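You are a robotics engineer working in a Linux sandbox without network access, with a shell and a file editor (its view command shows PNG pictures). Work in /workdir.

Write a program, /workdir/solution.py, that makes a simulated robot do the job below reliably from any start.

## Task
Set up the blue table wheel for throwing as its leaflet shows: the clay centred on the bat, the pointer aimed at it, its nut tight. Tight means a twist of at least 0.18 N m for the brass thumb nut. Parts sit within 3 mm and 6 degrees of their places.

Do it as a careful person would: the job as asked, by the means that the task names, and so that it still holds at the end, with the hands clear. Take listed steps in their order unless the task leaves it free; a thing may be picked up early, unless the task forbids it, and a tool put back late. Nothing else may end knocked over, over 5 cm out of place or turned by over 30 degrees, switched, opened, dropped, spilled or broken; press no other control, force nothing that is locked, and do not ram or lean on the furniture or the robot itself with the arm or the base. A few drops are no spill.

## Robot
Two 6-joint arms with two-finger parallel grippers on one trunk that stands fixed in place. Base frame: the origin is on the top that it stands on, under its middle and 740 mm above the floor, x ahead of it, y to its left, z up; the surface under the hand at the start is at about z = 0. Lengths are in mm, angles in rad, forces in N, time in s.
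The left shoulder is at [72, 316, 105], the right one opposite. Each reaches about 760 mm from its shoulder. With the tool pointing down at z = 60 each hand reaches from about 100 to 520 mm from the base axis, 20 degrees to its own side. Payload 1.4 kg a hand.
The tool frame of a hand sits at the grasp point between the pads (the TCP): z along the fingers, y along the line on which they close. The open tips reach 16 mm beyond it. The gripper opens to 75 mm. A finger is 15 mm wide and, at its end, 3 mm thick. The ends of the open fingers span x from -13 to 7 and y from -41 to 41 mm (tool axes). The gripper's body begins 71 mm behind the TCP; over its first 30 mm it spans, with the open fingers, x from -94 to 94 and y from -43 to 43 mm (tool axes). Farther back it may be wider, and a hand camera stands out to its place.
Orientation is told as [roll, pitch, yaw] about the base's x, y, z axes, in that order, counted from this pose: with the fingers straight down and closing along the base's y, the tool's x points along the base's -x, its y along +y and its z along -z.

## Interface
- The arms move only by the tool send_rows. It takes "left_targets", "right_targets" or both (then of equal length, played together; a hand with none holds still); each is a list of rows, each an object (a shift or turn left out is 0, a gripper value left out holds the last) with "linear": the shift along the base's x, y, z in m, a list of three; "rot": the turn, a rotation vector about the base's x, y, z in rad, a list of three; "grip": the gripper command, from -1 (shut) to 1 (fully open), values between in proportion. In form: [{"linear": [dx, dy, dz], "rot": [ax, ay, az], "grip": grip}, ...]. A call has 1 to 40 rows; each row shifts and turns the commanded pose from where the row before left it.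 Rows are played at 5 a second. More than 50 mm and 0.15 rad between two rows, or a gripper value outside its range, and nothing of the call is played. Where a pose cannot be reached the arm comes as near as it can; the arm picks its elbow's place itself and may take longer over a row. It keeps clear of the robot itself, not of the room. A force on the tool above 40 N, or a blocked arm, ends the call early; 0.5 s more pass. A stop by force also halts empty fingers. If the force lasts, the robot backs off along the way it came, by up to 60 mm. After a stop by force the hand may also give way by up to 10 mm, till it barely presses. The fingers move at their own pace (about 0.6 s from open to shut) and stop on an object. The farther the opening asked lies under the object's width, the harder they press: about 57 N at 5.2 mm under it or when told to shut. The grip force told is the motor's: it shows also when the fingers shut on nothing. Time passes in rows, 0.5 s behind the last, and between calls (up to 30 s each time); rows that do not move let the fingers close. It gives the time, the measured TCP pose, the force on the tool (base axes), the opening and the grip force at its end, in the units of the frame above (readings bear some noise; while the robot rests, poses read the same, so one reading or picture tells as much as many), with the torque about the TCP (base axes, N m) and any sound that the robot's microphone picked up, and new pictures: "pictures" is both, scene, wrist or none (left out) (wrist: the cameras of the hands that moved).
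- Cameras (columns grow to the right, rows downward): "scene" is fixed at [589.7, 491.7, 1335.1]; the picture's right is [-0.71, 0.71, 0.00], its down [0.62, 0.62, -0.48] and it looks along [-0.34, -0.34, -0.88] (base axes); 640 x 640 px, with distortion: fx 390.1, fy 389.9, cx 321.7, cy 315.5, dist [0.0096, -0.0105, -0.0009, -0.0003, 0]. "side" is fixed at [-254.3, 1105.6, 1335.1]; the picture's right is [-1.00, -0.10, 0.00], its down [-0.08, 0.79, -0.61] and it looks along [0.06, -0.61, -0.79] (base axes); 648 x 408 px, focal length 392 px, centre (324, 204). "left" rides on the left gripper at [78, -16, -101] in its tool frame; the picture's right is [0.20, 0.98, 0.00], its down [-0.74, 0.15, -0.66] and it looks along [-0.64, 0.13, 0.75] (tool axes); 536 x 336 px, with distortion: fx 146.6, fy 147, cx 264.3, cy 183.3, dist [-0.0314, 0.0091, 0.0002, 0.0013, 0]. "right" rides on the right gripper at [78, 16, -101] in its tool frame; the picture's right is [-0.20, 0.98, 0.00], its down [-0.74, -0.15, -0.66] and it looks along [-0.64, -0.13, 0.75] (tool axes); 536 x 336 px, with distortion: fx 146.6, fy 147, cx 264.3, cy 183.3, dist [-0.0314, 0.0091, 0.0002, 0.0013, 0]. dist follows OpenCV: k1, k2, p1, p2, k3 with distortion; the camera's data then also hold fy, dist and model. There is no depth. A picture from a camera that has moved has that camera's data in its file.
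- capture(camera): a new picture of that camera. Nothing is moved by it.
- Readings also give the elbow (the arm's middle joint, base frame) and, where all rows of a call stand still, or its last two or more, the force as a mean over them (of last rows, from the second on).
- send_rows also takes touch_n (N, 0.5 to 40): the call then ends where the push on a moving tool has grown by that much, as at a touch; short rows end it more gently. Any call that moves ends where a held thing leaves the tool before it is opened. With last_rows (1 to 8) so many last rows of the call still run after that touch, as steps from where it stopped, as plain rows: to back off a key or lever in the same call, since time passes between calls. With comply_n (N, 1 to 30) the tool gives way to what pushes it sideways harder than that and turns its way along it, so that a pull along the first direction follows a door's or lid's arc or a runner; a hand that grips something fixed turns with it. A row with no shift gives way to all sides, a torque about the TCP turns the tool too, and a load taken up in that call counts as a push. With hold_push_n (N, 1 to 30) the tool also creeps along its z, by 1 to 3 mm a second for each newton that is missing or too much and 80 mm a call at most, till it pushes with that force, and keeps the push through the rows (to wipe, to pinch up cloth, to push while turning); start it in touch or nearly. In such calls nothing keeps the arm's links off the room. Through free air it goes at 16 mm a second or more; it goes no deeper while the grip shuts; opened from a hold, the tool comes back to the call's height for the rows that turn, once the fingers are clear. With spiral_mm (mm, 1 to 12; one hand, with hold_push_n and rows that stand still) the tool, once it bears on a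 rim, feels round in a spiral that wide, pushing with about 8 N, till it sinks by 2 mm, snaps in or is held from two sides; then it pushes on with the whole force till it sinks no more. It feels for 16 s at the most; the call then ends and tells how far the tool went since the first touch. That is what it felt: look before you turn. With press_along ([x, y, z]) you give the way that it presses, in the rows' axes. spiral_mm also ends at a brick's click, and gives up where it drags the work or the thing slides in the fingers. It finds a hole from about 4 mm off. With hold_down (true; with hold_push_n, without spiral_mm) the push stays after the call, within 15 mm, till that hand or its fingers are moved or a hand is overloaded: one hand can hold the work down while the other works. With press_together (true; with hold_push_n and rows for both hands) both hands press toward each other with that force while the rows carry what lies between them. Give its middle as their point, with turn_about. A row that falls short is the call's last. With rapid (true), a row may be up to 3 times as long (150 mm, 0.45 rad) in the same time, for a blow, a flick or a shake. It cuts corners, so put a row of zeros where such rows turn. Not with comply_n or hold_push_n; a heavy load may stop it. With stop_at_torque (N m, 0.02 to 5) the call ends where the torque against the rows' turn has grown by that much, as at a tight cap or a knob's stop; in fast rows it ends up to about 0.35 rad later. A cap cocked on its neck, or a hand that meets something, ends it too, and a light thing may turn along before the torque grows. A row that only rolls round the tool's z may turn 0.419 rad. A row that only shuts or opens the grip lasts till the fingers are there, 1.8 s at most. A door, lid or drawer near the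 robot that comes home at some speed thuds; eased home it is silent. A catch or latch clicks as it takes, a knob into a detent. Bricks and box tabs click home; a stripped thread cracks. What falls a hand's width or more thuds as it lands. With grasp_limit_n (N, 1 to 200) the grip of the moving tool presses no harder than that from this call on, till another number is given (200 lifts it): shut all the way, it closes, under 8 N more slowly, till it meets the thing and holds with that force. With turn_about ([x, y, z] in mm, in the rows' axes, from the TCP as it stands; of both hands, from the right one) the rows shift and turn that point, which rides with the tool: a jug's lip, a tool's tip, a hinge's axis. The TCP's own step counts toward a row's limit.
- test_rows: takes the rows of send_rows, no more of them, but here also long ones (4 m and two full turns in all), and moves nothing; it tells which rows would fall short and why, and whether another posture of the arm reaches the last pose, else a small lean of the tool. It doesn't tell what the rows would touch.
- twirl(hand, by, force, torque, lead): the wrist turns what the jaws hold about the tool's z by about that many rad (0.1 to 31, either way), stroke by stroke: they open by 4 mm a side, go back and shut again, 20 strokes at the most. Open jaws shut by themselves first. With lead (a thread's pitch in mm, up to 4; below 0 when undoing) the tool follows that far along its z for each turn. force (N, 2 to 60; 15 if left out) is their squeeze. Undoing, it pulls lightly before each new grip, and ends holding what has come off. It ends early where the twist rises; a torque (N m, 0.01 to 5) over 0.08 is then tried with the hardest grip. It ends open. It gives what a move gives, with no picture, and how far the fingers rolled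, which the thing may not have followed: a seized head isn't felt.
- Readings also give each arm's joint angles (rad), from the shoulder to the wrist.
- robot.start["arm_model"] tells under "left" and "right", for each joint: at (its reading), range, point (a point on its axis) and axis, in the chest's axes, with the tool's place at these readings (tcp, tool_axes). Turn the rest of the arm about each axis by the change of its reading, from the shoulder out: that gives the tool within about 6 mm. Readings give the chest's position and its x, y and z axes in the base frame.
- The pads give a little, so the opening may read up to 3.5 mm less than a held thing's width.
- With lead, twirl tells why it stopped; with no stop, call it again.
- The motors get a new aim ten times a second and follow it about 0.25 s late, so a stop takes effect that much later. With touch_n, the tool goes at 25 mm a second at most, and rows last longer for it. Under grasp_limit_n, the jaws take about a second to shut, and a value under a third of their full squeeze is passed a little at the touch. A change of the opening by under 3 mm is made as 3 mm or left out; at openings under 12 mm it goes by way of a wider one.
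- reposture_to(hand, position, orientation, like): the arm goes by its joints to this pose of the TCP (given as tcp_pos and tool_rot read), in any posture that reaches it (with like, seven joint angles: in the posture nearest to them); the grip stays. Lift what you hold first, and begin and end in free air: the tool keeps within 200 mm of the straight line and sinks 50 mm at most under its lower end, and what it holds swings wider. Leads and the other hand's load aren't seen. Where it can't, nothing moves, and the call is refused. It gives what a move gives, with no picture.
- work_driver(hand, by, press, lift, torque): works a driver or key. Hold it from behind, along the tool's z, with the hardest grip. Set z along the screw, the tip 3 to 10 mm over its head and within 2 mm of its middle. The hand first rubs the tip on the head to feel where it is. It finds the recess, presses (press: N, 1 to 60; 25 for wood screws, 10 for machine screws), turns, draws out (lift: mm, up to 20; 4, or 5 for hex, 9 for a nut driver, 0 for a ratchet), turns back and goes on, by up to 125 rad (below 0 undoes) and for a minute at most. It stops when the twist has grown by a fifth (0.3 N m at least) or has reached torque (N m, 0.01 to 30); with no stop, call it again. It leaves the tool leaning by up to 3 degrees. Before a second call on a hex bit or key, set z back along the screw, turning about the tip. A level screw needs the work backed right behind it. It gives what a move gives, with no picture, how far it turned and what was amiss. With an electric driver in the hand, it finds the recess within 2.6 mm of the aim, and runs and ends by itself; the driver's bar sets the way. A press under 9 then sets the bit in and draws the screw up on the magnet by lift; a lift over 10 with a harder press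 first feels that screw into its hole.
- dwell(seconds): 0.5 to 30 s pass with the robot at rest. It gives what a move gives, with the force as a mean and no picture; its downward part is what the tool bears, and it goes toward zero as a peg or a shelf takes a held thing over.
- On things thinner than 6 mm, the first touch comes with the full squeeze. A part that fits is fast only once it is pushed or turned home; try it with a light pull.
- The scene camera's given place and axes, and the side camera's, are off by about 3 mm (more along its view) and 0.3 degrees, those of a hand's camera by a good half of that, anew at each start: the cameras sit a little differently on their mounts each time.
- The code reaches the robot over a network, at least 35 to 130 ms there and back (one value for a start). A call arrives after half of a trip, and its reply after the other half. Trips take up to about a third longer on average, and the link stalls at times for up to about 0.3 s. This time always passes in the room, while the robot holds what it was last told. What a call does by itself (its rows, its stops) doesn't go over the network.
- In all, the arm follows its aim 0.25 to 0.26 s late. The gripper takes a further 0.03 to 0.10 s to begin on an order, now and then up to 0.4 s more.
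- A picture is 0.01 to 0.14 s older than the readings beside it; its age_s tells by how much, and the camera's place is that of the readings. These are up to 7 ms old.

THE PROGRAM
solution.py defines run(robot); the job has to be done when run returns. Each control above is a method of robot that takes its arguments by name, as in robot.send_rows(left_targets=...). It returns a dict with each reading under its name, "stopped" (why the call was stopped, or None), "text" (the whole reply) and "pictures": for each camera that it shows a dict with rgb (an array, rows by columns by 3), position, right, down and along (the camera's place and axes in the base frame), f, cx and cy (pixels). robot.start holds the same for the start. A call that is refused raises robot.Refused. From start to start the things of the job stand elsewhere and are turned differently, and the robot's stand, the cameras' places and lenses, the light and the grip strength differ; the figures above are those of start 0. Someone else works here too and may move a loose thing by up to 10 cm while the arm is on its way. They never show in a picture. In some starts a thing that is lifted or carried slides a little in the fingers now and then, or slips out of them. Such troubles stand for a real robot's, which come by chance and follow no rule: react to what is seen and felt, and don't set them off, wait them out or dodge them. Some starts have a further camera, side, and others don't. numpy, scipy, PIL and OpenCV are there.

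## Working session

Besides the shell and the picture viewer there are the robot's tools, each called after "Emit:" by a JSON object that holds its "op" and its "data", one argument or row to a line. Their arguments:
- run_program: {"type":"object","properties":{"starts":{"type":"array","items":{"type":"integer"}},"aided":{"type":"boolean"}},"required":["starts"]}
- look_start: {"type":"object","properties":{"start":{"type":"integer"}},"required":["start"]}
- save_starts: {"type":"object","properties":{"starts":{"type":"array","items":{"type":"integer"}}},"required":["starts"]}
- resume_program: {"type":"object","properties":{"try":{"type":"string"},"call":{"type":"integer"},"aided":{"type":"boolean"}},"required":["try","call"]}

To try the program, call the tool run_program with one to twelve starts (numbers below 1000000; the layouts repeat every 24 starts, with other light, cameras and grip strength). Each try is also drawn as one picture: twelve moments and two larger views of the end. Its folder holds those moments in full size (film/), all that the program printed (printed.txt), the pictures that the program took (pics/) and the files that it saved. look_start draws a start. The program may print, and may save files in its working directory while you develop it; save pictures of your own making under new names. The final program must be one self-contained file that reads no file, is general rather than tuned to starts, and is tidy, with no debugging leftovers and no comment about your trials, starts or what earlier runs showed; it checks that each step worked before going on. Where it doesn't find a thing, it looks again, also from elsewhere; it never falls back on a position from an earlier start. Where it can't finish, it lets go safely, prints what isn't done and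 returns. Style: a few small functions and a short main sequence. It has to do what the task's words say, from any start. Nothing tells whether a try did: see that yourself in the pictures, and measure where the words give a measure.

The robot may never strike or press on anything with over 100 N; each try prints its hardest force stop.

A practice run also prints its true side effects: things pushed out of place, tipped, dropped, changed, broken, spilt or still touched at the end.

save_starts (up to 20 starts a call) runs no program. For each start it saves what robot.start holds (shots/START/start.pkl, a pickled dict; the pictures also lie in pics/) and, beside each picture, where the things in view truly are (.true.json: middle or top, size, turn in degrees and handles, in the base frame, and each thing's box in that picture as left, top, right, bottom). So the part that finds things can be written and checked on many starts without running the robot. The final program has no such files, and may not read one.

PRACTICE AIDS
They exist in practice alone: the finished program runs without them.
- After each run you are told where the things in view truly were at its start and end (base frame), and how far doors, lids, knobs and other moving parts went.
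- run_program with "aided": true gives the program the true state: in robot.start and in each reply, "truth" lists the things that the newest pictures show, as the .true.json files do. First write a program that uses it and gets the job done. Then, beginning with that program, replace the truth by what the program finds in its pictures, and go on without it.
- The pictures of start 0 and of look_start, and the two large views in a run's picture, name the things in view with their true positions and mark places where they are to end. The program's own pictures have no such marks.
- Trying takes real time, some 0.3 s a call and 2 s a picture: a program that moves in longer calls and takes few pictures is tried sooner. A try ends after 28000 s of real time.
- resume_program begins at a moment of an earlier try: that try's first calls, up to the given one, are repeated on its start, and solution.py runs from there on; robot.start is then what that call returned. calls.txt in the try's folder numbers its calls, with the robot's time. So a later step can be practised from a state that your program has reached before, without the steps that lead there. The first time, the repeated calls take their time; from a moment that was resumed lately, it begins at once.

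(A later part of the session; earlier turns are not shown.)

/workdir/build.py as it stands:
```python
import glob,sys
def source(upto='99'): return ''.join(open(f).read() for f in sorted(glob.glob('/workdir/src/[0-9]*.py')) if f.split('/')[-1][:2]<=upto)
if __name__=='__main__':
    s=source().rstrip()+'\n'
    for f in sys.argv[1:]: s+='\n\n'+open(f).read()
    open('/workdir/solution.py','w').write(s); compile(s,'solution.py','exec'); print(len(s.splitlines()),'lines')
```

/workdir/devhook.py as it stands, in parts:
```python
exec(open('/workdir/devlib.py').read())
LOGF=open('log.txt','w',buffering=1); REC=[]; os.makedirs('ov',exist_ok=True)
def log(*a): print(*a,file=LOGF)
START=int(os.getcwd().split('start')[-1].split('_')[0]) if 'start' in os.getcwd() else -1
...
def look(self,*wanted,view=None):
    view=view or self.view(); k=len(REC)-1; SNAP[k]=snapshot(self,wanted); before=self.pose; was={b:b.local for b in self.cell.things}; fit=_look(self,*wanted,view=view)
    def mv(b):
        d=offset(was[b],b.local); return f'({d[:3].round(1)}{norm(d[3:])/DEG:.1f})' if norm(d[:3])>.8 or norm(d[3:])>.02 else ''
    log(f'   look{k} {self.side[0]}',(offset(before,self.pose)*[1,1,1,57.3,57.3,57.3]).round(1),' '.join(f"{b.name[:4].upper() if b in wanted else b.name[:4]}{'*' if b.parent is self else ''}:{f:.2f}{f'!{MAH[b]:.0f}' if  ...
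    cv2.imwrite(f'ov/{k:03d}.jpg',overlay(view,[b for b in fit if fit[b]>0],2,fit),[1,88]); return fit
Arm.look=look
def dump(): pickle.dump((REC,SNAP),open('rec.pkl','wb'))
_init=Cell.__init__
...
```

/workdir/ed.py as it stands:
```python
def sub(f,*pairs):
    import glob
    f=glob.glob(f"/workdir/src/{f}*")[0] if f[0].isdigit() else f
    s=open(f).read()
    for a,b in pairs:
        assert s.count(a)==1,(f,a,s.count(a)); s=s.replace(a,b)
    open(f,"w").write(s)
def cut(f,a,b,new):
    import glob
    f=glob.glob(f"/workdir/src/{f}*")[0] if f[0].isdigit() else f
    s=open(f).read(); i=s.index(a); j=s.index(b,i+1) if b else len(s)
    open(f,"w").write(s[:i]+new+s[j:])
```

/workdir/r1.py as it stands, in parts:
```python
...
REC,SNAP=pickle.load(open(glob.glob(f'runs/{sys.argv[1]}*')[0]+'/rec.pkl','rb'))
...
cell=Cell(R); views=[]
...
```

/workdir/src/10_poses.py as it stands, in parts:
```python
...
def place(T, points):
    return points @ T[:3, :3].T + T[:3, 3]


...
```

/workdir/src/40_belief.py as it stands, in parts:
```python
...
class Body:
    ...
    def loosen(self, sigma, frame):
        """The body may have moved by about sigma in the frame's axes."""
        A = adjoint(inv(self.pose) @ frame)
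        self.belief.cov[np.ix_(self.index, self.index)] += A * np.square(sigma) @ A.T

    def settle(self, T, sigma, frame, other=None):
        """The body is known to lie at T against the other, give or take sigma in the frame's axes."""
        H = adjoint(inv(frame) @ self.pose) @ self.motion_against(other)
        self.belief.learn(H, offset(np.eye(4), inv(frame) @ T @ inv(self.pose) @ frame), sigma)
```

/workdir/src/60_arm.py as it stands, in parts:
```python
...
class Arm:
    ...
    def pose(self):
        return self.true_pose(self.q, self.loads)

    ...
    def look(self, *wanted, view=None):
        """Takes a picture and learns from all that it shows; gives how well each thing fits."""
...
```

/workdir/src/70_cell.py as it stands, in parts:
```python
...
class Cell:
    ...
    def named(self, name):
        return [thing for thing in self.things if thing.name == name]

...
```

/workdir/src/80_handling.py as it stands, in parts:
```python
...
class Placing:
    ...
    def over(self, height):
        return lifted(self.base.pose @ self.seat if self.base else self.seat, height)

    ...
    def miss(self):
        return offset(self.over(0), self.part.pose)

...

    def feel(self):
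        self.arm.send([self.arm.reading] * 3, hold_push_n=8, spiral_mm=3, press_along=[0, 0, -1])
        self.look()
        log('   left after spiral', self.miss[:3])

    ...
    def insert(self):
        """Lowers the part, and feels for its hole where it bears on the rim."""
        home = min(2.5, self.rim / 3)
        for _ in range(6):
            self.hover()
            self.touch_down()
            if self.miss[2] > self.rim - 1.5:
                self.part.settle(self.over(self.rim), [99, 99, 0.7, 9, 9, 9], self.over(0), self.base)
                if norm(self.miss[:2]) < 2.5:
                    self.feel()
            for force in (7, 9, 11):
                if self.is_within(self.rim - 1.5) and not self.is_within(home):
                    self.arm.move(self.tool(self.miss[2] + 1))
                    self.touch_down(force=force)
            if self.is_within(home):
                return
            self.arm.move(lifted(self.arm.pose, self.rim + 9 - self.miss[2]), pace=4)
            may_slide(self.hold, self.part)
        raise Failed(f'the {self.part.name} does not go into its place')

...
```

```bash
cd /workdir && python - <<'E'
from ed import *
sub('80',('''                self.part.settle(self.over(self.rim), [99, 99, 0.7, 9, 9, 9], self.over(0), self.base)
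                if norm(self.miss[:2]) < 2.5:
''','''                self.bears_on_rim()
                if norm(self.miss[:2]) < 2.5:
'''),("    def feel(self):",'''    def bears_on_rim(self):
        """The height at which the part stopped tells its distance better than the camera does."""
        sight = self.part.pose[:3, 3] - self.arm.camera.pose[:3, 3]
        self.part.loosen([0, 0, 2, 0, 0, 0], pose(turn=Rotation.align_vectors([sight], [Z])[0].as_rotvec()))
        self.part.settle(self.over(self.rim), [99, 99, 0.4, 9, 9, 9], self.over(0), self.base)
        log('   left on rim', self.miss[:3])

    def feel(self):'''))
sub('devhook.py',("    cv2.imwrite(f'ov/{k:03d}.jpg'","    truth_log(self,wanted)\n    cv2.imwrite(f'ov/{k:03d}.jpg'"),
("def dump():",'''def truth_log(arm,wanted):
    tr=REC[-1][2].get('truth'); W=arm.cell.named('wheel')
    if not tr or not W or not wanted: return
    e=[f'{b.name} {truth_error(b,W[0],tr,START)}' for b in wanted if b.name!='wheel']
    log('      ERR',*e)
def dump():'''))
open('devlib.py','a').write('''
CENTRE={'post':('gauge post',(0,0,68)),'pin':('bat pin',(0,0,-1)),'head':('aluminium head',(0,0,10)),'bat':('small red bat',(0,0,4.5)),'ball':('stiff clay ball',(0,0,22.1)),'nut':('brass thumb nut',(0,0,7.1)),'pointer':('gauge pointer',(44.5,0,7.4)),'pan':('splash pan half',(0,61.5,20)),'rack':('pin rack',(0,0,15))}
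def truth_error(b,wheel,tr,start):
    n=start%24; Wt=pose((380,430 if n==15 else 230 if n in(0,1,4,9,10,11,12,14) else 130,0)); name,c=CENTRE[b.name]; T=Wt@inv(wheel.pose)@b.pose; p=place(T,np.array(c,float))
    c=[t for t in tr if t['name']==name]
    if not c: return None
    t=min(c,key=lambda t:norm(p-t['centre'])); return np.r_[p-t['centre'],np.degrees(np.arccos(min(1,T[2,2]))),t['tilt']].round(1)
''')
E
python build.py devhook.py
```

```text
1501 lines
```

Emit:
{"op": "run_program", "data": {
  "starts": [50,51,52,53,54,57],
  "aided": true
}}

```text
start 50: the program crashed; ended at 179 s after 105 calls; force stops 0; side effects: none; picture: runs/025_start50/film.png
truly, at the start (base frame, mm): splash pan half middle [326.0, 354.0, 20.0], turned -1.0 degrees; splash pan half middle [376.0, 508.0, 20.0], turned 0.0 degrees; aluminium head middle [251.0, -102.0, 10.0], turned -82.0 degrees; small red bat middle [496.0, -98.0, 33.0], turned -89.0 degrees; stiff clay ball middle [274.0, -276.0, 22.0], turned -61.0 degrees; bat pin middle [363.0, -255.0, 29.0], turned -83.0 degrees; bat pin middle [408.0, -249.0, 29.0], turned -83.0 degrees; gauge post middle [458.0, -243.0, 72.0], turned -83.0 degrees; gauge pointer middle [493.0, 351.0, 8.0], turned -90.0 degrees; brass thumb nut middle [552.0, -217.0, 7.0], turned -70.0 degrees; pin rack middle [413.0, -249.0, 15.0], turned -83.0 degrees; blue bar die middle [416.0, -370.0, 5.0], turned -90.0 degrees; red strap die middle [338.0, -370.0, 5.0], turned -90.0 degrees; white piston middle [495.0, -370.0, 19.0], turned -90.0 degrees; banded barrel middle [360.0, -460.0, 37.0], turned -90.0 degrees; table wheel middle [380.0, 130.0, 56.0], turned -90.0 degrees
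truly, at the end (base frame, mm): splash pan half middle [319.0, 129.0, 86.0], turned 90.0 degrees; splash pan half middle [441.0, 131.0, 86.0], turned -90.0 degrees; aluminium head middle [380.0, 130.0, 104.0], turned -90.0 degrees; small red bat middle [496.0, -98.0, 33.0], turned -89.0 degrees; stiff clay ball middle [274.0, -276.0, 22.0], turned -61.0 degrees; bat pin middle [363.0, -255.0, 29.0], turned -83.0 degrees; bat pin middle [408.0, -249.0, 29.0], turned -83.0 degrees; gauge post middle [458.0, -243.0, 72.0], turned -83.0 degrees; brass thumb nut middle [552.0, -217.0, 7.0], turned -70.0 degrees; pin rack middle [413.0, -249.0, 15.0], turned -83.0 degrees; yellow coil die middle [260.0, -370.0, 5.0], turned -90.0 degrees; red strap die middle [338.0, -370.0, 5.0], turned -90.0 degrees; blue bar die middle [416.0, -370.0, 5.0], turned -90.0 degrees; banded barrel middle [360.0, -460.0, 37.0], turned -90.0 degrees; die ring middle [265.0, -460.0, 7.0], turned -90.0 degrees; white piston middle [495.0, -370.0, 19.0], turned -90.0 degrees
Traceback (most recent call last):
  File "solution.py", line 1288, in install
    placing = fetch(cell, part, base, seat)
  File "solution.py", line 1273, in fetch
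    take(hold, part)
    ~~~~^^^^^^^^^^^^
  File "solution.py", line 1158, in take
    raise Lost(f'the {part.name} is not where it was')
<run_path>.Lost: the pin is not where it was

During handling of the above exception, another exception occurred:

Traceback (most recent call last):
  File "solution.py", line 1495, in run
    try: go(robot)
         ~~^^^^^^^
  File "solution.py", line 1446, in run
    steps[name]()
    ~~~~~~~~~~~^^
  File "solution.py", line 1419, in <lambda>
    'first pin': lambda: install(cell, pins[0], head, pose((0, 58.1, 20))),
                         ~~~~~~~^^^^^^^^^^^^^^^^^^^^^^^^^^^^^^^^^^^^^^^^^^
  File "solution.py", line 1303, in install
    find_again(cell, part)
    ~~~~~~~~~~^^^^^^^^^^^^
  File "solution.py", line 1145, in find_again
    cell.seek(views, point[:2] + [[-230], [230]])
    ~~~~~~~~~^^^^^^^^^^^^^^^^^^^^^^^^^^^^^^^^^^^^
  File "solution.py", line 917, in seek
    for T, score in guesses(views, part.name, corners):
                    ~~~~~~~^^^^^^^^^^^^^^^^^^^^^^^^^^^
  File "solution.py", line 874, in guesses
    looks, maps = LOOKS[name], []
                  ~~~~~^^^^^^
KeyError: 'pin'

start 51: the program ran to its end; ended at 294 s after 184 calls; force stops 0; side effects: none; picture: runs/025_start51/film.png
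truly, at the start (base frame, mm): splash pan half middle [333.0, 362.0, 20.0], turned 0.0 degrees; splash pan half middle [380.0, 499.0, 20.0], turned 0.0 degrees; aluminium head middle [285.0, -93.0, 10.0], turned -84.0 degrees; small red bat middle [498.0, -102.0, 33.0], turned -90.0 degrees; stiff clay ball middle [193.0, -249.0, 22.0], turned -77.0 degrees; bat pin middle [351.0, -238.0, 29.0], turned -82.0 degrees; bat pin middle [396.0, -232.0, 29.0], turned -82.0 degrees; gauge post middle [445.0, -225.0, 72.0], turned -82.0 degrees; gauge pointer middle [545.0, 324.0, 8.0], turned -90.0 degrees; brass thumb nut middle [587.0, -234.0, 7.0], turned -84.0 degrees; pin rack middle [401.0, -231.0, 15.0], turned -82.0 degrees; blue bar die middle [416.0, -370.0, 5.0], turned -90.0 degrees; red strap die middle [338.0, -370.0, 5.0], turned -90.0 degrees; white piston middle [495.0, -370.0, 19.0], turned -90.0 degrees; table wheel middle [380.0, 130.0, 56.0], turned -90.0 degrees; banded barrel middle [360.0, -460.0, 37.0], turned -90.0 degrees
truly, at the end (base frame, mm): splash pan half middle [319.0, 129.0, 86.0], turned 90.0 degrees; splash pan half middle [441.0, 131.0, 86.0], turned -90.0 degrees; aluminium head middle [380.0, 130.0, 104.0], turned -90.0 degrees; small red bat middle [379.0, 130.0, 119.0], turned -90.0 degrees; stiff clay ball middle [193.0, -249.0, 22.0], turned -77.0 degrees; bat pin middle [380.0, 188.0, 113.0], turned -91.0 degrees; gauge post middle [446.0, -226.0, 72.0], turned -82.0 degrees; gauge pointer middle [545.0, 324.0, 8.0], turned -90.0 degrees; brass thumb nut middle [587.0, -234.0, 7.0], turned -84.0 degrees; yellow coil die middle [260.0, -370.0, 5.0], turned -90.0 degrees; red strap die middle [338.0, -370.0, 5.0], turned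 -90.0 degrees; pin rack middle [401.0, -232.0, 15.0], turned -82.0 degrees; banded barrel middle [360.0, -460.0, 37.0], turned -90.0 degrees; die ring middle [265.0, -460.0, 7.0], turned -90.0 degrees; blue bar die middle [416.0, -370.0, 5.0], turned -90.0 degrees; clay slug middle [475.0, -455.0, 24.0], turned -90.0 degrees
Stopped: the left arm was stopped on its way: stopped in row 39 (left hand): the arm was blocked (arm near the other arm); the commanded pose is now the measured one. Not done: clay, post, pointer, nut, tightening the nut, aiming the pointer.

start 52: the program ran to its end; ended at 617 s after 422 calls; force stops 0; side effects: tw nut is still touched; picture: runs/025_start52/film.png
truly, at the start (base frame, mm): splash pan half middle [327.0, 449.0, 20.0], turned 1.0 degrees; splash pan half middle [378.0, 606.0, 20.0], turned 0.0 degrees; aluminium head middle [236.0, -6.0, 10.0], turned -87.0 degrees; small red bat middle [489.0, -3.0, 33.0], turned -90.0 degrees; stiff clay ball middle [165.0, -147.0, 22.0], turned -82.0 degrees; bat pin middle [339.0, -138.0, 29.0], turned -100.0 degrees; bat pin middle [384.0, -146.0, 29.0], turned -100.0 degrees; gauge post middle [433.0, -154.0, 72.0], turned -100.0 degrees; gauge pointer middle [544.0, 421.0, 8.0], turned -76.0 degrees; brass thumb nut middle [645.0, -67.0, 7.0], turned -91.0 degrees; table wheel middle [380.0, 230.0, 56.0], turned -90.0 degrees; banded barrel middle [360.0, -360.0, 37.0], turned -90.0 degrees; blue bar die middle [416.0, -270.0, 5.0], turned -90.0 degrees; red strap die middle [338.0, -270.0, 5.0], turned -90.0 degrees; clay slug middle [475.0, -355.0, 24.0], turned -90.0 degrees; white piston middle [495.0, -270.0, 19.0], turned -90.0 degrees
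truly, at the end (base frame, mm): splash pan half middle [319.0, 229.0, 86.0], turned 90.0 degrees; splash pan half middle [440.0, 231.0, 86.0], turned -90.0 degrees; aluminium head middle [380.0, 230.0, 104.0], turned -89.0 degrees; small red bat middle [380.0, 231.0, 119.0], turned -89.0 degrees; stiff clay ball middle [381.0, 231.0, 145.0], turned -82.0 degrees; gauge post middle [481.0, 129.0, 134.0], turned -45.0 degrees; gauge pointer middle [448.0, 162.0, 179.0], turned -45.0 degrees; brass thumb nut middle [476.0, 132.0, 219.0], turned -99.0 degrees; table wheel middle [380.0, 230.0, 56.0], turned -90.0 degrees; banded barrel middle [360.0, -360.0, 37.0], turned -90.0 degrees; bat rest middle [489.0, -3.0, 14.0], turned -90.0 degrees; leaflet middle [687.0, 230.0, 133.0], turned -90.0 degrees; die ring middle [265.0, -360.0, 7.0], turned -90.0 degrees; clay slug middle [475.0, -355.0, 24.0], turned -90.0 degrees; red strap die middle [338.0, -270.0, 5.0], turned -90.0 degrees; yellow coil die middle [260.0, -270.0, 5.0], turned -90.0 degrees
Stopped: the nut does not go into its place. Not done: nut, tightening the nut, aiming the pointer.

start 53: the program ran to its end; ended at 955 s after 625 calls; force stops 0; side effects: none; picture: runs/025_start53/film.png
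truly, at the start (base frame, mm): splash pan half middle [391.0, 334.0, 20.0], turned -1.0 degrees; splash pan half middle [384.0, 488.0, 20.0], turned 3.0 degrees; aluminium head middle [282.0, -92.0, 10.0], turned -94.0 degrees; small red bat middle [495.0, -101.0, 33.0], turned -86.0 degrees; stiff clay ball middle [145.0, -181.0, 22.0], turned -106.0 degrees; bat pin middle [338.0, -233.0, 29.0], turned -95.0 degrees; bat pin middle [383.0, -237.0, 29.0], turned -95.0 degrees; gauge post middle [433.0, -241.0, 72.0], turned -95.0 degrees; gauge pointer middle [568.0, 395.0, 8.0], turned -90.0 degrees; brass thumb nut middle [646.0, -128.0, 7.0], turned -81.0 degrees; pin rack middle [388.0, -237.0, 15.0], turned -95.0 degrees; blue bar die middle [416.0, -370.0, 5.0], turned -90.0 degrees; red strap die middle [338.0, -370.0, 5.0], turned -90.0 degrees; white piston middle [495.0, -370.0, 19.0], turned -90.0 degrees; banded barrel middle [360.0, -460.0, 37.0], turned -90.0 degrees; table wheel middle [380.0, 130.0, 56.0], turned -90.0 degrees
truly, at the end (base frame, mm): splash pan half middle [318.0, 130.0, 86.0], turned 90.0 degrees; splash pan half middle [440.0, 131.0, 86.0], turned -90.0 degrees; aluminium head middle [380.0, 130.0, 104.0], turned -90.0 degrees; small red bat middle [381.0, 130.0, 119.0], turned -90.0 degrees; stiff clay ball middle [381.0, 130.0, 145.0], turned -30.0 degrees; bat pin middle [380.0, 72.0, 113.0], turned -76.0 degrees; gauge post middle [482.0, 28.0, 134.0], turned -42.0 degrees; gauge pointer middle [451.0, 60.0, 183.0], turned -45.0 degrees; brass thumb nut middle [482.0, 28.0, 198.0], turned -116.0 degrees; banded barrel middle [360.0, -460.0, 37.0], turned -90.0 degrees; red strap die middle [338.0, -370.0, 5.0], turned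 -90.0 degrees; die ring middle [265.0, -460.0, 7.0], turned -90.0 degrees; yellow coil die middle [260.0, -370.0, 5.0], turned -90.0 degrees; blue bar die middle [416.0, -370.0, 5.0], turned -90.0 degrees; clay slug middle [475.0, -455.0, 24.0], turned -90.0 degrees; white piston middle [495.0, -370.0, 19.0], turned -90.0 degrees

start 54: the program ran to its end; ended at 928 s after 598 calls; force stops 0; side effects: none; picture: runs/025_start54/film.png
truly, at the start (base frame, mm): splash pan half middle [363.0, 348.0, 20.0], turned 1.0 degrees; splash pan half middle [365.0, 500.0, 20.0], turned 3.0 degrees; aluminium head middle [280.0, -113.0, 10.0], turned -91.0 degrees; small red bat middle [490.0, -113.0, 33.0], turned -85.0 degrees; stiff clay ball middle [235.0, -239.0, 22.0], turned -78.0 degrees; bat pin middle [352.0, -249.0, 29.0], turned -107.0 degrees; bat pin middle [395.0, -261.0, 29.0], turned -107.0 degrees; gauge post middle [443.0, -276.0, 72.0], turned -107.0 degrees; gauge pointer middle [557.0, 417.0, 8.0], turned -122.0 degrees; brass thumb nut middle [629.0, -205.0, 7.0], turned -101.0 degrees; pin rack middle [400.0, -263.0, 15.0], turned -107.0 degrees; blue bar die middle [416.0, -370.0, 5.0], turned -90.0 degrees; red strap die middle [338.0, -370.0, 5.0], turned -90.0 degrees; white piston middle [495.0, -370.0, 19.0], turned -90.0 degrees; table wheel middle [380.0, 130.0, 56.0], turned -90.0 degrees; banded barrel middle [360.0, -460.0, 37.0], turned -90.0 degrees
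truly, at the end (base frame, mm): splash pan half middle [318.0, 130.0, 86.0], turned 90.0 degrees; splash pan half middle [440.0, 131.0, 86.0], turned -90.0 degrees; aluminium head middle [380.0, 130.0, 104.0], turned -90.0 degrees; small red bat middle [380.0, 130.0, 119.0], turned -90.0 degrees; stiff clay ball middle [380.0, 129.0, 145.0], turned -88.0 degrees; bat pin middle [380.0, 72.0, 113.0], turned -77.0 degrees; gauge post middle [481.0, 29.0, 134.0], turned -44.0 degrees; gauge pointer middle [449.0, 61.0, 182.0], turned -45.0 degrees; brass thumb nut middle [480.0, 30.0, 198.0], turned -83.0 degrees; banded barrel middle [360.0, -460.0, 37.0], turned -90.0 degrees; red strap die middle [338.0, -370.0, 5.0], turned -90.0 degrees; die ring middle [265.0, -460.0, 7.0], turned -90.0 degrees; yellow coil die middle [260.0, -370.0, 5.0], turned -90.0 degrees; blue bar die middle [416.0, -370.0, 5.0], turned -90.0 degrees; clay slug middle [475.0, -455.0, 24.0], turned -90.0 degrees; pin rack middle [400.0, -263.0, 15.0], turned -107.0 degrees

start 57: the program ran to its end; ended at 883 s after 575 calls; force stops 0; side effects: none; picture: runs/025_start57/film.png
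truly, at the start (base frame, mm): splash pan half middle [334.0, 455.0, 20.0], turned 0.0 degrees; splash pan half middle [380.0, 599.0, 20.0], turned 0.0 degrees; aluminium head middle [290.0, -19.0, 10.0], turned -89.0 degrees; small red bat middle [488.0, 1.0, 33.0], turned -95.0 degrees; stiff clay ball middle [186.0, -160.0, 22.0], turned -78.0 degrees; bat pin middle [351.0, -148.0, 29.0], turned -97.0 degrees; bat pin middle [396.0, -154.0, 29.0], turned -97.0 degrees; gauge post middle [445.0, -160.0, 72.0], turned -97.0 degrees; gauge pointer middle [522.0, 447.0, 8.0], turned -85.0 degrees; brass thumb nut middle [630.0, -73.0, 7.0], turned -93.0 degrees; banded barrel middle [360.0, -360.0, 37.0], turned -90.0 degrees; blue bar die middle [416.0, -270.0, 5.0], turned -90.0 degrees; red strap die middle [338.0, -270.0, 5.0], turned -90.0 degrees; clay slug middle [475.0, -355.0, 24.0], turned -90.0 degrees; white piston middle [495.0, -270.0, 19.0], turned -90.0 degrees; pin rack middle [400.0, -154.0, 15.0], turned -97.0 degrees
truly, at the end (base frame, mm): splash pan half middle [318.0, 229.0, 86.0], turned 90.0 degrees; splash pan half middle [440.0, 231.0, 86.0], turned -90.0 degrees; aluminium head middle [380.0, 230.0, 104.0], turned -88.0 degrees; small red bat middle [380.0, 230.0, 119.0], turned -89.0 degrees; stiff clay ball middle [380.0, 229.0, 145.0], turned -141.0 degrees; bat pin middle [381.0, 172.0, 113.0], turned -91.0 degrees; gauge post middle [482.0, 129.0, 134.0], turned -45.0 degrees; gauge pointer middle [450.0, 160.0, 183.0], turned -46.0 degrees; brass thumb nut middle [481.0, 129.0, 198.0], turned -158.0 degrees; table wheel middle [380.0, 230.0, 56.0], turned -90.0 degrees; banded barrel middle [360.0, -360.0, 37.0], turned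 -90.0 degrees; die ring middle [265.0, -360.0, 7.0], turned -90.0 degrees; bat rest middle [489.0, 1.0, 14.0], turned -95.0 degrees; leaflet middle [687.0, 230.0, 133.0], turned -90.0 degrees; clay slug middle [475.0, -355.0, 24.0], turned -90.0 degrees; red strap die middle [338.0, -270.0, 5.0], turned -90.0 degrees
Stopped: the pointer does not aim at the clay. Not done: aiming the pointer.
```

```bash
cd /workdir; cat > lg3.sh <<'E'
#!/bin/bash
# lg3.sh RUN from to: looks (wanted only), notes and truth errors on one line
sed -E 's/ +/ /g; s/\[ /[/g; s/ \]/]/g' runs/$1*/log.txt | awk -v a="$2" -v b="${3:-ZZZZ}" '$0~a{f=1} $0~b{f=0} f' | grep -E "look|PLAN|left |SEAT|FREE|FAIL|stopped|NOTE|ERR|AIM|NUT|twist|STEP|grasp_limit" | sed -E 's/ (whee|pan|bat|rack|nut|poin|ball|head|pin|post)\*?:[0-9.!]+(\([^)]*\))?//g; s/ (look[0-9]+ .) \[[^]]*\]/ \1/; s/the force on the tool changed by as much as was asked.*/TOUCH/; s/ t[0-9.]+ (.) n[0-9]+ (\{[^}]*\})?.*\] w/ \1 \2 w/; s/stopped in row/@/' | awk '/ERR/{printf " |%s",$0; next}{printf "\n%s",$0}' | cut -c1-${4:-170}; echo
E
chmod +x lg3.sh; ./lg3.sh 025_start50 "STEP first pin"; ./lg3.sh 025_start52 "STEP pointer" | head -120
```

```text
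STEP first pin
PLAN pin right 0.67 False [-7.2 0. 17.7 0. 130. 0.]
 look103 r PIN:0.38 | ERR pin [-2.2 -0.6 -0.5 0.2 0.]
NOTE the pin is not where it was
 look105 r


STEP pointer
PLAN pointer left 0.72 False [4.9 -0. 19.9 -173.9 0. 46.6]
 look270 l POIN:0.74 | ERR pointer [0.4 0.7 -1.9 0.3 0.]
 look272 l POIN:0.77 | ERR pointer [0.4 0.7 -1.9 0.3 0.]
 look275 l POIN:0.78!5 | ERR pointer [0.3 0.7 -1.8 0.3 0.]
 look281 l POIN:0.73 | ERR pointer [0.3 0.7 -1.8 0.3 0.]
282 l {'grasp_limit_n': 200} w 21.5 57.3 
 look285 l POIN*:0.74([-0.5 -0.1 -0.6]1.1) | ERR pointer [-0. 0.8 -2.3 5.1 5.]
 look287 l POIN*:0.79 POST:0.86 | ERR pointer [1.8 -1.4 -0.1 0.8 1.] post [0.7 -1.2 0.5 0.5 0.]
 look290 l POIN*:0.78 POST:0.91 | ERR pointer [2.6 -0.7 -0.4 0.3 1.] post [0.8 -1.1 0.6 0.5 0.]
 look296 l POIN*:0.78 POST:0.91 | ERR pointer [1.8 -1. -0. 0.7 1.] post [0.8 -1.1 0.6 0.5 0.]
 look298 l POIN*:0.76 POST:0.87 | ERR pointer [1.4 -1.3 0.2 0.4 1.] post [-0.2 -0.2 0.6 0.5 1.]
 left [1.55 -1.72 0.05]
 SEAT [1.55 -1.72 0.05 -0.39 -0.56 0.44]
 look301 l POIN:0.90!7([-0.1 2.9 0.3]6.3) POST:0.91!6 | ERR pointer [1.2 -0.7 1. 6. 7.] post [1.8 -2.1 0.6 0.5 2.]
 FREE [-2.05 2.1 0.33 -3.01 -5.09 1.99]
STEP nut
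PLAN nut right 0.53 True [-4.9 -2.8 20.8 -36.4 136. 13.3]
 look304 r NUT:0.77 | ERR nut [0. -2. -0.4 0.2 0.]
 look310 r NUT:0.70 | ERR nut [0. -2. -0.4 0.2 0.]
 look314 r NUT:0.75 | ERR nut [0. -2. -0.4 0.2 0.]
 look318 r NUT:0.67 | ERR nut [0. -2. -0.4 0.2 0.]
319 r {'grasp_limit_n': 200} w 23.8 57.2 
 look322 r NUT*:0.64([0.9 -0. 0.8]0.2) | ERR nut [-0.1 -2.6 -1.1 0.3 1.]
 look324 r NUT*:0.64 | ERR nut [-1.8 -0.7 0.5 1.5 1.]
 look326 r NUT*:0.68 | ERR nut [-1.5 -0.6 0.6 0.1 1.]
 look329 r NUT*:0.56 | ERR nut [-1.9 -1.1 1.4 0.1 1.]
330 r {'touch_n': 3} w 23.8 57.3 @ 2 (right hand): TOUCH
 look331 r NUT*:0.64 | ERR nut [-1.3 -0.8 1.1 0.1 1.]
 left [0.95 2.22 0.91]
 SEAT [0.95 2.22 0.91 0.28 -0.16 0.02]
 look334 r NUT:0.69([0.5 1.1 0.6]0.3) | ERR nut [-1.3 -0.9 0.8 0.1 0.]
 FREE [0.46 1.06 0.65 0.1 -0.27 0.02]
PLAN nut left 0.96 False [-4.4 0. 21.4 0. 150. 0.]
 look337 l NUT:0.87 | ERR nut [-1.3 -0.8 0.9 0.3 0.]
 look339 l NUT:0.84 | ERR nut [-1. -0.7 0.7 0.4 0.]
 look341 l NUT:0.82 | ERR nut [-1.2 -0.7 0.9 0.4 0.]
 look345 l NUT:0.82 | ERR nut [-0.8 -0.5 0.7 0.3 0.]
346 l {'grasp_limit_n': 200} w 25.5 56.7 
 look349 l NUT*:0.87 | ERR nut [-1.1 0.2 0.7 0.4 0.]
 look351 l NUT*:0.88 POST:0.85 | ERR nut [2.9 -1.6 -0. 0.9 3.] post [1.6 -1.8 0.6 0.6 2.]
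 look353 l NUT*:0.92 POST:0.83 | ERR nut [2.5 -2.3 0.1 0.6 2.] post [1.6 -1.8 0.7 0.6 2.]
 look358 l NUT*:0.90 POST:0.89 | ERR nut [2.5 -2.5 0.4 0.6 1.] post [1.6 -1.7 0.8 0.6 2.]
359 l {'touch_n': 5} w 25.2 56.8 @ 5 (left hand): TOUCH
 look360 l NUT*:0.92 POST:0.87 | ERR nut [1.7 -2.3 -0. 0.7 1.] post [1.6 -1.7 0.8 0.7 2.]
 left [1.94 -0.32 5.]
 left on rim [1.91 -0.31 5.01]
361 l {'hold_push_n': 8, 'spiral_mm': 3, 'press_along': [0, 0, -1]} w 24.1 57.3 ['the left tool went since the first touch: [-3.3, -0.1, -0.8]']
 look362 l NUT*:0.60 POST:0.84 | ERR nut [2.1 -1. 0.6 6.3 2.] post [1.6 -0.8 0.8 0.7 1.]
 left after spiral [4.01 -2.34 4.66]
 look364 l NUT*:0.72([-1.4 0.1 -2.]0.1) POST:0.87 | ERR nut [2.5 -1.2 3.2 3.7 4.] post [3.6 -1.8 0.8 0.6 3.]
 look369 l NUT*:0.76 POST:0.84 | ERR nut [2.8 -0.6 2.7 0.4 8.] post [2.6 -0.9 0.8 0.6 2.]
 look373 l NUT*:0.83 POST:0.86 | ERR nut [2.6 -1.3 2.6 0.9 8.] post [2.5 -0.9 0.8 0.6 2.]
374 l {'touch_n': 5} w 24.1 57.1 @ 6 (left hand): TOUCH
 look375 l NUT*:0.82 POST:0.89 | ERR nut [2.4 -1.9 2.8 2.8 5.] post [1.5 -2.9 0.7 0.6 2.]
 left [6.01 -4.83 6.89]
 left on rim [8.5 -5.96 5.73]
 look377 l NUT*:0.81 POST:0.86 | ERR nut [4.7 -3.7 1.1 2.6 6.] post [1.5 -2.9 0.7 0.6 2.]
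 look379 l NUT*:0.78 POST:0.85!5 | ERR nut [5.1 -3.5 1.1 0.6 8.] post [1.5 -2.8 0.7 0.6 2.]
 look383 l NUT*:0.78 POST:0.82 | ERR nut [5.5 -3.7 1.9 0.4 8.] post [1.5 -2.8 0.7 0.6 2.]
384 l {'touch_n': 5} w 23.8 56.8 @ 6 (left hand): TOUCH
 look385 l NUT*:0.79 POST:0.81 | ERR nut [5. -3.9 1.2 2.6 6.] post [-1.5 -0.8 0.7 0.6 2.]
 left [6.62 -2.95 6.34]
 left on rim [8.28 -3.7 5.56]
 look387 l NUT*:0.87 POST:0.91 | ERR nut [6.3 -4.6 1.4 2.4 6.] post [1.5 -1.8 0.7 0.6 2.]
 look389 l NUT*:0.87 POST:0.83 | ERR nut [6.8 -4.2 1.3 0.5 8.] post [1.5 -1.8 0.7 0.6 2.]
 look395 l NUT*:0.81 POST:0.89 | ERR nut [7. -4.3 0.8 0.8 8.] post [1.5 -1.8 0.7 0.7 2.]
396 l {'touch_n': 5} w 23.8 56.8 @ 5 (left hand): TOUCH
 look397 l NUT*:0.82 POST:0.80 | ERR nut [6.8 -3.8 1. 2.1 6.] post [-0.5 -0.8 0.8 0.7 1.]
 left [5.43 -2.97 6.02]
 left on rim [6.71 -3.55 5.4]
 look399 l NUT*:0.87 POST:0.86 | ERR nut [8. -4.7 0.3 1.9 7.] post [1.5 -1.8 0.7 0.7 2.]
 look401 l NUT*:0.79 POST:0.83 | ERR nut [8.1 -4.3 0.1 0.7 8.] post [1.5 -1.8 0.7 0.7 2.]
 look407 l NUT*:0.72 POST:0.84 | ERR nut [7.8 -3.9 0.4 0.6 8.] post [1.5 -1.7 0.7 0.8 2.]
408 l {'touch_n': 5} w 23.8 57.2 @ 5 (left hand): TOUCH
 look409 l NUT*:0.76 POST:0.85 | ERR nut [7.8 -3.7 0.3 1.5 7.] post [1.5 -1.7 0.7 0.8 2.]
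 left [2.42 -0.97 5.35]
 left on rim [2.88 -1.17 5.12]
 look411 l NUT*:0.78 POST:0.94 | ERR nut [8.2 -4.4 0.5 1.3 8.] post [1.5 -1.7 0.7 0.8 2.]
 look413 l NUT*:0.82 POST:0.87 | ERR nut [8.2 -3.8 0.2 0.7 8.] post [1.5 -1.7 0.7 0.8 2.]
 look419 l NUT*:0.81 POST:0.84 | ERR nut [8. -3.9 0.6 0.9 8.] post [1.5 -1.7 0.7 0.8 2.]
420 l {'touch_n': 5} w 23.8 56.8 @ 4 (left hand): TOUCH
 look421 l NUT*:0.77 POST:0.82 | ERR nut [7.1 -4.2 0.3 1. 8.] post [1.5 -1.7 0.8 0.8 2.]
 left [1.82 -0.46 6.32]
 left on rim [3.84 -1.37 5.28]
FAILED the nut does not go into its place
```

```bash
cd /workdir && for s in 53 54 57; do echo == $s; ./lg3.sh 025_start$s "STEP post" "STEP tight" | grep -E "left|SEAT|FREE|STEP|PLAN|NOTE|\*.*(WHEE|POST)|^ look[0-9]* . (POIN|NUT):.*POST" | cut -c1-150; done
```

```text
== 53
STEP post
PLAN post right 0.88 False [-5. 0. 56.3 0. 135. 0.]
 look270 r POST*:0.79 WHEE:0.61 | ERR post [1.2 -0.7 1. 0.2 1.]
 look273 r POST*:0.83 WHEE:0.61 | ERR post [1.7 -1.2 -0.2 0.4 0.]
 look279 r POST*:0.75 WHEE:0.63 | ERR post [1. -1. -0.1 0.3 1.]
 look281 r POST*:0.75 WHEE:0.68 | ERR post [1.7 -1.4 0.1 0.5 1.]
 left [0.83 2.25 29.81]
 left on rim [0.62 2.06 30.]
 look283 r POST*:0.74 WHEE:0.74!5 | ERR post [1.3 -0.7 0.3 6.8 8.]
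 left after spiral [7.68 8.11 30.45]
 look285 r POST*:0.72 WHEE:0.68 | ERR post [1.5 -0.8 0. 5.3 6.]
 look291 r POST*:0.78 WHEE:0.72 | ERR post [0.9 -0.5 0.2 0.6 0.]
 look296 r POST*:0.83 WHEE:0.71 | ERR post [1. -0.7 0.3 0.1 1.]
 look298 r POST*:0.82 WHEE:0.78!5 | ERR post [0.8 -0. -0.5 0.1 1.]
 left [0.65 -0.83 28.24]
 look301 r POST*:0.72 WHEE:0.73!6 | ERR post [1.3 -0.2 -0.3 0.2 1.]
 left [0.19 -0.8 26.37]
 look304 r POST*:0.72 WHEE:0.64 | ERR post [0.4 -0.2 -0. 0.2 1.]
 left [0. -0.18 -0.33]
 SEAT [0. -0.18 -0.33 -0.12 0.15 -0.28]
 FREE [0.03 -1.07 0.41 -0.12 0.73 -0.37]
STEP pointer
PLAN pointer left 0.25 True [1.1 -0. 19.1 -179.8 0. 7.9]
 left [-1.56 0.2 0.52]
 SEAT [-1.56 0.2 0.52 0.2 0.11 0.13]
 FREE [0.36 0.63 -0.29 1.36 0.13 0.67]
PLAN pointer left 0.83 False [5.8 -0. 19.3 -169.1 0. 61.6]
 look356 l POIN*:0.80 POST:0.89 | ERR pointer [-0.3 -0.4 0.9 1.1 2.] post [0.3 -1.7 0.5 0.4 0.]
 look358 l POIN*:0.77 POST:0.83 | ERR pointer [0.5 -0.9 1.4 0.9 2.] post [0.3 -1.7 0.5 0.4 0.]
 look364 l POIN*:0.77 POST:0.83 | ERR pointer [-0.2 -0.8 0.7 0.1 1.] post [0.3 -1.6 0.5 0.4 0.]
365 l {'touch_n': 5} w 21.2 54.1 @ 17 (left hand): TOUCH
 look366 l POIN*:0.76 POST:0.93!6 | ERR pointer [0. -1.1 0.2 0.3 1.] post [0.2 -0.8 0.7 0.4 1.]
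 left [0.42 -1.24 1.67]
 SEAT [0.42 -1.24 1.67 -0.31 0.05 0.77]
 look369 l POIN:0.75([-0.7 0.7 -1.3]3.9) POST:0.79 | ERR pointer [1.4 -4.2 1.2 3.8 7.] post [1.3 -2.7 0.5 0.1 2.]
 FREE [-1.01 0.04 -1.33 -1.47 -3.55 -0.3]
STEP nut
PLAN nut right 0.79 False [-4.9 -4.9 19.7 -50.5 121.9 23.5]
 look393 r NUT*:0.62 POST:0.80!6 | ERR nut [1.4 -3.5 -0.2 0.6 0.] post [1.4 -2.6 0.7 0.5 2.]
 look396 r NUT*:0.48 POST:0.77 | ERR nut [1.2 -4. 0.8 0.3 1.] post [1.4 -2.6 0.7 0.6 2.]
 look402 r NUT*:0.54 POST:0.80 | ERR nut [0.6 -3.8 1.3 0.9 2.] post [1.4 -2.5 0.7 0.7 2.]
 look404 r NUT*:0.47 POST:0.79 | ERR nut [0.4 -3.4 1.4 2.2 3.] post [-0.6 -3.4 0.8 0.9 2.]
 left [3.84 1.22 5.48]
 left on rim [4.47 1.31 5.3]
 look406 r NUT*:0.61 POST:0.79 | ERR nut [0.9 -3.2 1.4 2.1 2.] post [2.4 -2.4 0.7 0.9 2.]
 look408 r NUT*:0.52 POST:0.77 | ERR nut [0.9 -3.1 0.9 1.1 1.] post [2.3 -2.3 0.8 1. 2.]
 look414 r NUT*:0.52 POST:0.77 | ERR nut [0.9 -2.4 1.3 0.9 1.] post [2.3 -2.2 0.9 1. 2.]
 look416 r NUT*:0.60 POST:0.81!5 | ERR nut [0.2 -3.1 2.1 1.1 1.] post [1.2 -3.2 0.9 1.2 2.]
 left [-0.13 -1.15 5.99]
 left on rim [2.43 -0.8 5.44]
 look418 r NUT*:0.59 POST:0.82 | ERR nut [2.7 -2.4 2.1 1.2 1.] post [2.1 -2.1 1. 1.2 2.]
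 look421 r NUT*:0.56 POST:0.81 | ERR nut [2.3 -1.7 1.5 1.3 1.] post [2.1 -2.1 1. 1.3 2.]
 look427 r NUT*:0.58 POST:0.83 | ERR nut [2.2 -1.7 2.1 1.3 1.] post [2.1 -2.1 1. 1.3 2.]
 look429 r NUT*:0.59 POST:0.84 | ERR nut [0.7 -1.6 1.8 1.7 1.] post [1.1 -2.1 1.1 1.3 2.]
 left [-0.51 0.11 0.6]
 SEAT [-0.51 0.11 0.6 -0.41 -0.06 -0.17]
 look432 r NUT:0.72 POST:0.79 | ERR nut [2.1 -1.7 1.3 1.6 2.] post [1.1 -2.1 1.1 1.3 2.]
 FREE [-0.16 0.07 0.03 -0.2 -0.25 -0.]
== 54
STEP post
PLAN post right 0.88 False [-5. 0. 56.3 0. 135. 0.]
 look282 r POST*:0.87 WHEE:0.80 | ERR post [1.7 -1.2 0.3 0.3 1.]
 look285 r POST*:0.91 WHEE:0.79 | ERR post [1.3 -1.6 0.1 0.3 1.]
 look289 r POST*:0.83 WHEE:0.77 | ERR post [0.6 -0.8 -0. 0.1 1.]
 look291 r POST*:0.84 WHEE:0.81!5 | ERR post [1. -1.5 -0.3 0.4 1.]
 left [0.21 0.88 29.39]
 left on rim [-0.45 0.33 29.94]
 look293 r POST*:0.84 WHEE:0.79 | ERR post [0.4 -1.1 0.6 0.3 1.]
 left after spiral [-0.67 -1.16 0.32]
 SEAT [-0.67 -1.16 0.32 -0.25 -0.09 -0.8]
 FREE [1.01 -1.63 0.48 -0.04 0.3 -1.62]
STEP pointer
PLAN pointer left 0.48 True [-2.4 0. 19.8 0. 165. 0.]
325 l {'touch_n': 3} w 21.4 58.0 @ 2 (left hand): TOUCH
 left [-0.1 -0.5 1.84]
 SEAT [-0.1 -0.5 1.84 -0.18 -0.16 -0.05]
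 FREE [-0.14 -0.39 -0.31 0.33 -0.22 -0.11]
PLAN pointer left 0.83 False [5.8 -0. 19.3 -169.1 0. 61.6]
 look348 l POIN*:0.83 POST:0.89 | ERR pointer [0.7 -1.2 0.8 0.2 1.] post [1. -2. 0.4 0.1 0.]
 look350 l POIN*:0.80 POST:0.85 | ERR pointer [0.1 -1.8 0.7 0.6 1.] post [0.7 -2.2 0.3 0.4 0.]
 look353 l POIN*:0.79 POST:0.82 | ERR pointer [-0.4 -2.5 1.4 0.5 1.] post [0.8 -2.2 0.4 0.2 0.]
354 l {'touch_n': 5} w 21.4 58.0 @ 17 (left hand): TOUCH
 look355 l POIN*:0.78 POST:0.90 | ERR pointer [0.1 -1.6 0.6 1. 0.] post [-0.2 -1.2 0.5 0.2 1.]
 left [0.8 -1.88 1.1]
 SEAT [0.8 -1.88 1.1 -0.55 -0.85 1.19]
 look358 l POIN:0.82!5([-0.1 2.3 -0.1]4.6) POST:0.84!5 | ERR pointer [1. -2.8 1.7 4.6 7.] post [1.8 -4.1 0.5 0.3 2.]
 FREE [-1.64 1.62 -0.08 -1.74 -3.91 1.47]
STEP nut
PLAN nut right 0.83 False [-6.3 0. 20.3 0. 135. 0.]
 look373 r NUT*:0.69 POST:0.88!6 | ERR nut [1.4 -3.2 1.4 0.3 0.] post [1.3 -3.6 1. 1.1 2.]
 look376 r NUT*:0.71 POST:0.83 | ERR nut [2. -3.3 1.9 0.6 1.] post [1.2 -3.5 1. 1.3 2.]
 look382 r NUT*:0.65 POST:0.81 | ERR nut [1.3 -2.8 1.1 1.2 2.] post [1.1 -3.4 1. 1.4 2.]
 look384 r NUT*:0.62 POST:0.82 | ERR nut [1.9 -3. 2.2 1.6 2.] post [2.1 -2.4 0.9 1.5 2.]
 left [2.22 1.23 6.06]
 left on rim [4.11 2.57 5.43]
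 look386 r NUT*:0.71 POST:0.82 | ERR nut [3.2 -0.8 1. 1.6 2.] post [2. -2.4 1. 1.6 2.]
 look388 r NUT*:0.66 POST:0.78 | ERR nut [3.7 -1. 1.7 1.5 2.] post [1.9 -2.4 1. 1.6 2.]
 look393 r NUT*:0.71 POST:0.80 | ERR nut [2.8 -1.4 1.6 1.4 2.] post [1.9 -2.4 0.9 1.6 2.]
 look395 r NUT*:0.67 POST:0.79 | ERR nut [4. -1.3 0.6 2.9 3.] post [-0.1 -3.3 1. 1.7 3.]
 left [3.83 3.84 4.53]
 left on rim [2.36 2.8 4.94]
 look397 r NUT*:0.65 POST:0.81 | ERR nut [2.2 -1.8 0.9 2.6 3.] post [-0.2 -3.3 1. 1.7 3.]
 look399 r NUT*:0.70 POST:0.81 | ERR nut [1.9 -1.7 0.8 1.5 2.] post [-0.2 -3.2 1. 1.8 3.]
 look404 r NUT*:0.68 POST:0.86 | ERR nut [2.3 -2.3 0.5 1.6 2.] post [-0.2 -4.2 1.1 1.8 3.]
 look406 r NUT*:0.66 POST:0.83 | ERR nut [2. -2.1 1.3 2.1 3.] post [0.8 -2.1 1.1 1.8 2.]
 left [0.91 0.54 5.07]
 left on rim [1.02 0.62 5.04]
 look408 r NUT*:0.46 POST:0.80 | ERR nut [1.7 -2.8 0.9 8.2 3.] post [-0.2 -3.1 1. 1.8 3.]
 left after spiral [3.28 3.38 -0.18]
 SEAT [3.28 3.38 -0.18 4.9 -5.94 0.64]
 look411 r NUT:0.78 POST:0.89 | ERR nut [1.3 -2.6 1.6 1.6 2.] post [0.8 -2.1 1. 1.8 2.]
 FREE [0.06 -0.06 0.45 -0.15 0.48 -0.05]
== 57
STEP post
PLAN post right 0.83 False [-5. 0. 55.7 0. 130. 0.]
 look234 r POST*:0.82 WHEE:0.82 | ERR post [0.7 -1.7 0.8 0.6 1.]
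 look237 r POST*:0.77 WHEE:0.70 | ERR post [0.3 -1.7 0.3 0.3 0.]
 look240 r POST*:0.75 WHEE:0.79!5 | ERR post [0.8 -2. 0.3 0. 0.]
 look242 r POST*:0.79 WHEE:0.81!5 | ERR post [1. -1.5 0.1 0.9 1.]
 left [2.5 2.58 29.76]
 left on rim [2.14 2.28 30.02]
 look244 r POST*:0.82 WHEE:0.80 | ERR post [0.1 -1.7 0.5 0.9 1.]
 look246 r POST*:0.80 WHEE:0.78 | ERR post [-0. -1.7 0.2 0.2 0.]
 look252 r POST*:0.81 WHEE:0.73 | ERR post [0.5 -1. -0.1 0.4 1.]
 look254 r POST*:0.84 WHEE:0.79!5 | ERR post [-0.1 -1.5 0.6 0.1 1.]
 left [-0.17 -0.27 29.35]
 left on rim [-1.01 -0.96 29.91]
 look256 r POST*:0.88 WHEE:0.82 | ERR post [-1. -2.8 0.5 2.5 1.]
 left after spiral [0.73 0.27 0.27]
 SEAT [0.73 0.27 0.27 2.37 -0.77 0.82]
 FREE [0.7 -0.71 0.06 -0.37 0.59 -0.84]
STEP pointer
PLAN pointer left 0.47 False [5.4 -0. 19.7 -171.7 0. 54.1]
 look278 l POIN*:0.80 POST:0.86([-0.8 -0.6 0.2]1.0) | ERR pointer [1.1 -1.7 -0.1 0.2 1.] post [0.3 -1.6 0.5 0.2 0.]
 look281 l POIN*:0.83 POST:0.91 | ERR pointer [0.4 -2.1 0.1 0.3 1.] post [0.2 -1.7 0.5 0.2 0.]
 look287 l POIN*:0.77 POST:0.90 | ERR pointer [-0. -1.6 0.5 0.7 1.] post [0.2 -1.8 0.5 0.2 0.]
 look289 l POIN*:0.83 POST:0.88 | ERR pointer [0.6 -1.1 0. 0.9 1.] post [-0.9 -0.9 0.8 0.3 1.]
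 left [1.84 -1.78 0.18]
 SEAT [1.84 -1.78 0.18 -0.59 -0.98 0.18]
 look292 l POIN:0.87!5([0.9 1.9 -0.9]4.6) POST:0.83 | ERR pointer [1.4 -2.3 1. 4.7 7.] post [1.1 -3.9 0.7 0.1 2.]
 FREE [-0.66 1.97 -0.89 -2.27 -4. 0.13]
STEP nut
PLAN nut right 0.53 True [-5.4 -1.5 20.8 -18.3 139. 6.7]
 left [-0.16 0.4 0.8]
 SEAT [-0.16 0.4 0.8 -0.03 -0.13 0.01]
 FREE [-0.51 0.06 -0.42 0.13 -0.69 0.05]
PLAN nut left 0.92 False [-5. 0. 21.2 0. 145. 0.]
 look338 l NUT*:0.80 POST:0.86 | ERR nut [-0.1 -1.9 0.4 0.4 0.] post [1.1 -3.8 0.6 0.3 2.]
 look341 l NUT*:0.79 POST:0.92 | ERR nut [-0.2 -1.7 0.7 0.2 0.] post [1.1 -3.8 0.6 0.3 2.]
 look343 l NUT*:0.76 POST:0.92 | ERR nut [-0.6 -1.4 1.6 0.2 0.] post [1.1 -3.8 0.6 0.3 2.]
344 l {'touch_n': 5} w 25.4 54.1 @ 6 (left hand): TOUCH
 look345 l NUT*:0.79 POST:0.91 | ERR nut [-0.4 -2.3 1.3 2.5 3.] post [1.1 -2.8 0.6 0.4 2.]
 left [4.94 -3.01 6.43]
 left on rim [6.71 -4.42 5.52]
 look347 l NUT*:0.91 POST:0.91 | ERR nut [1.4 -3.6 0.4 2.4 3.] post [1. -2.8 0.6 0.4 2.]
 look349 l NUT*:0.92 POST:0.81 | ERR nut [1.4 -3.3 0.9 0.7 1.] post [1. -2.9 0.6 0.4 2.]
 look355 l NUT*:0.87 POST:0.91 | ERR nut [1.6 -3.3 1.1 0.3 1.] post [1. -2.9 0.7 0.4 2.]
356 l {'touch_n': 5} w 25.4 54.1 @ 6 (left hand): TOUCH
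 look357 l NUT*:0.90 POST:0.93 | ERR nut [1.3 -3.4 0.3 0.7 1.] post [1. -2.9 0.7 0.4 1.]
 left [-0.46 -0.03 -0.59]
 SEAT [-0.46 -0.03 -0.59 -0.21 -0.12 0.1]
 look360 l NUT:0.94([-0.6 0.8 -0.5]0.7) POST:0.89 | ERR nut [1.7 -3.2 0.5 1.2 1.] post [0.9 -2.9 0.8 0.5 1.]
 FREE [-0.99 0.1 -0.47 -0.53 -0.5 0.11]
```

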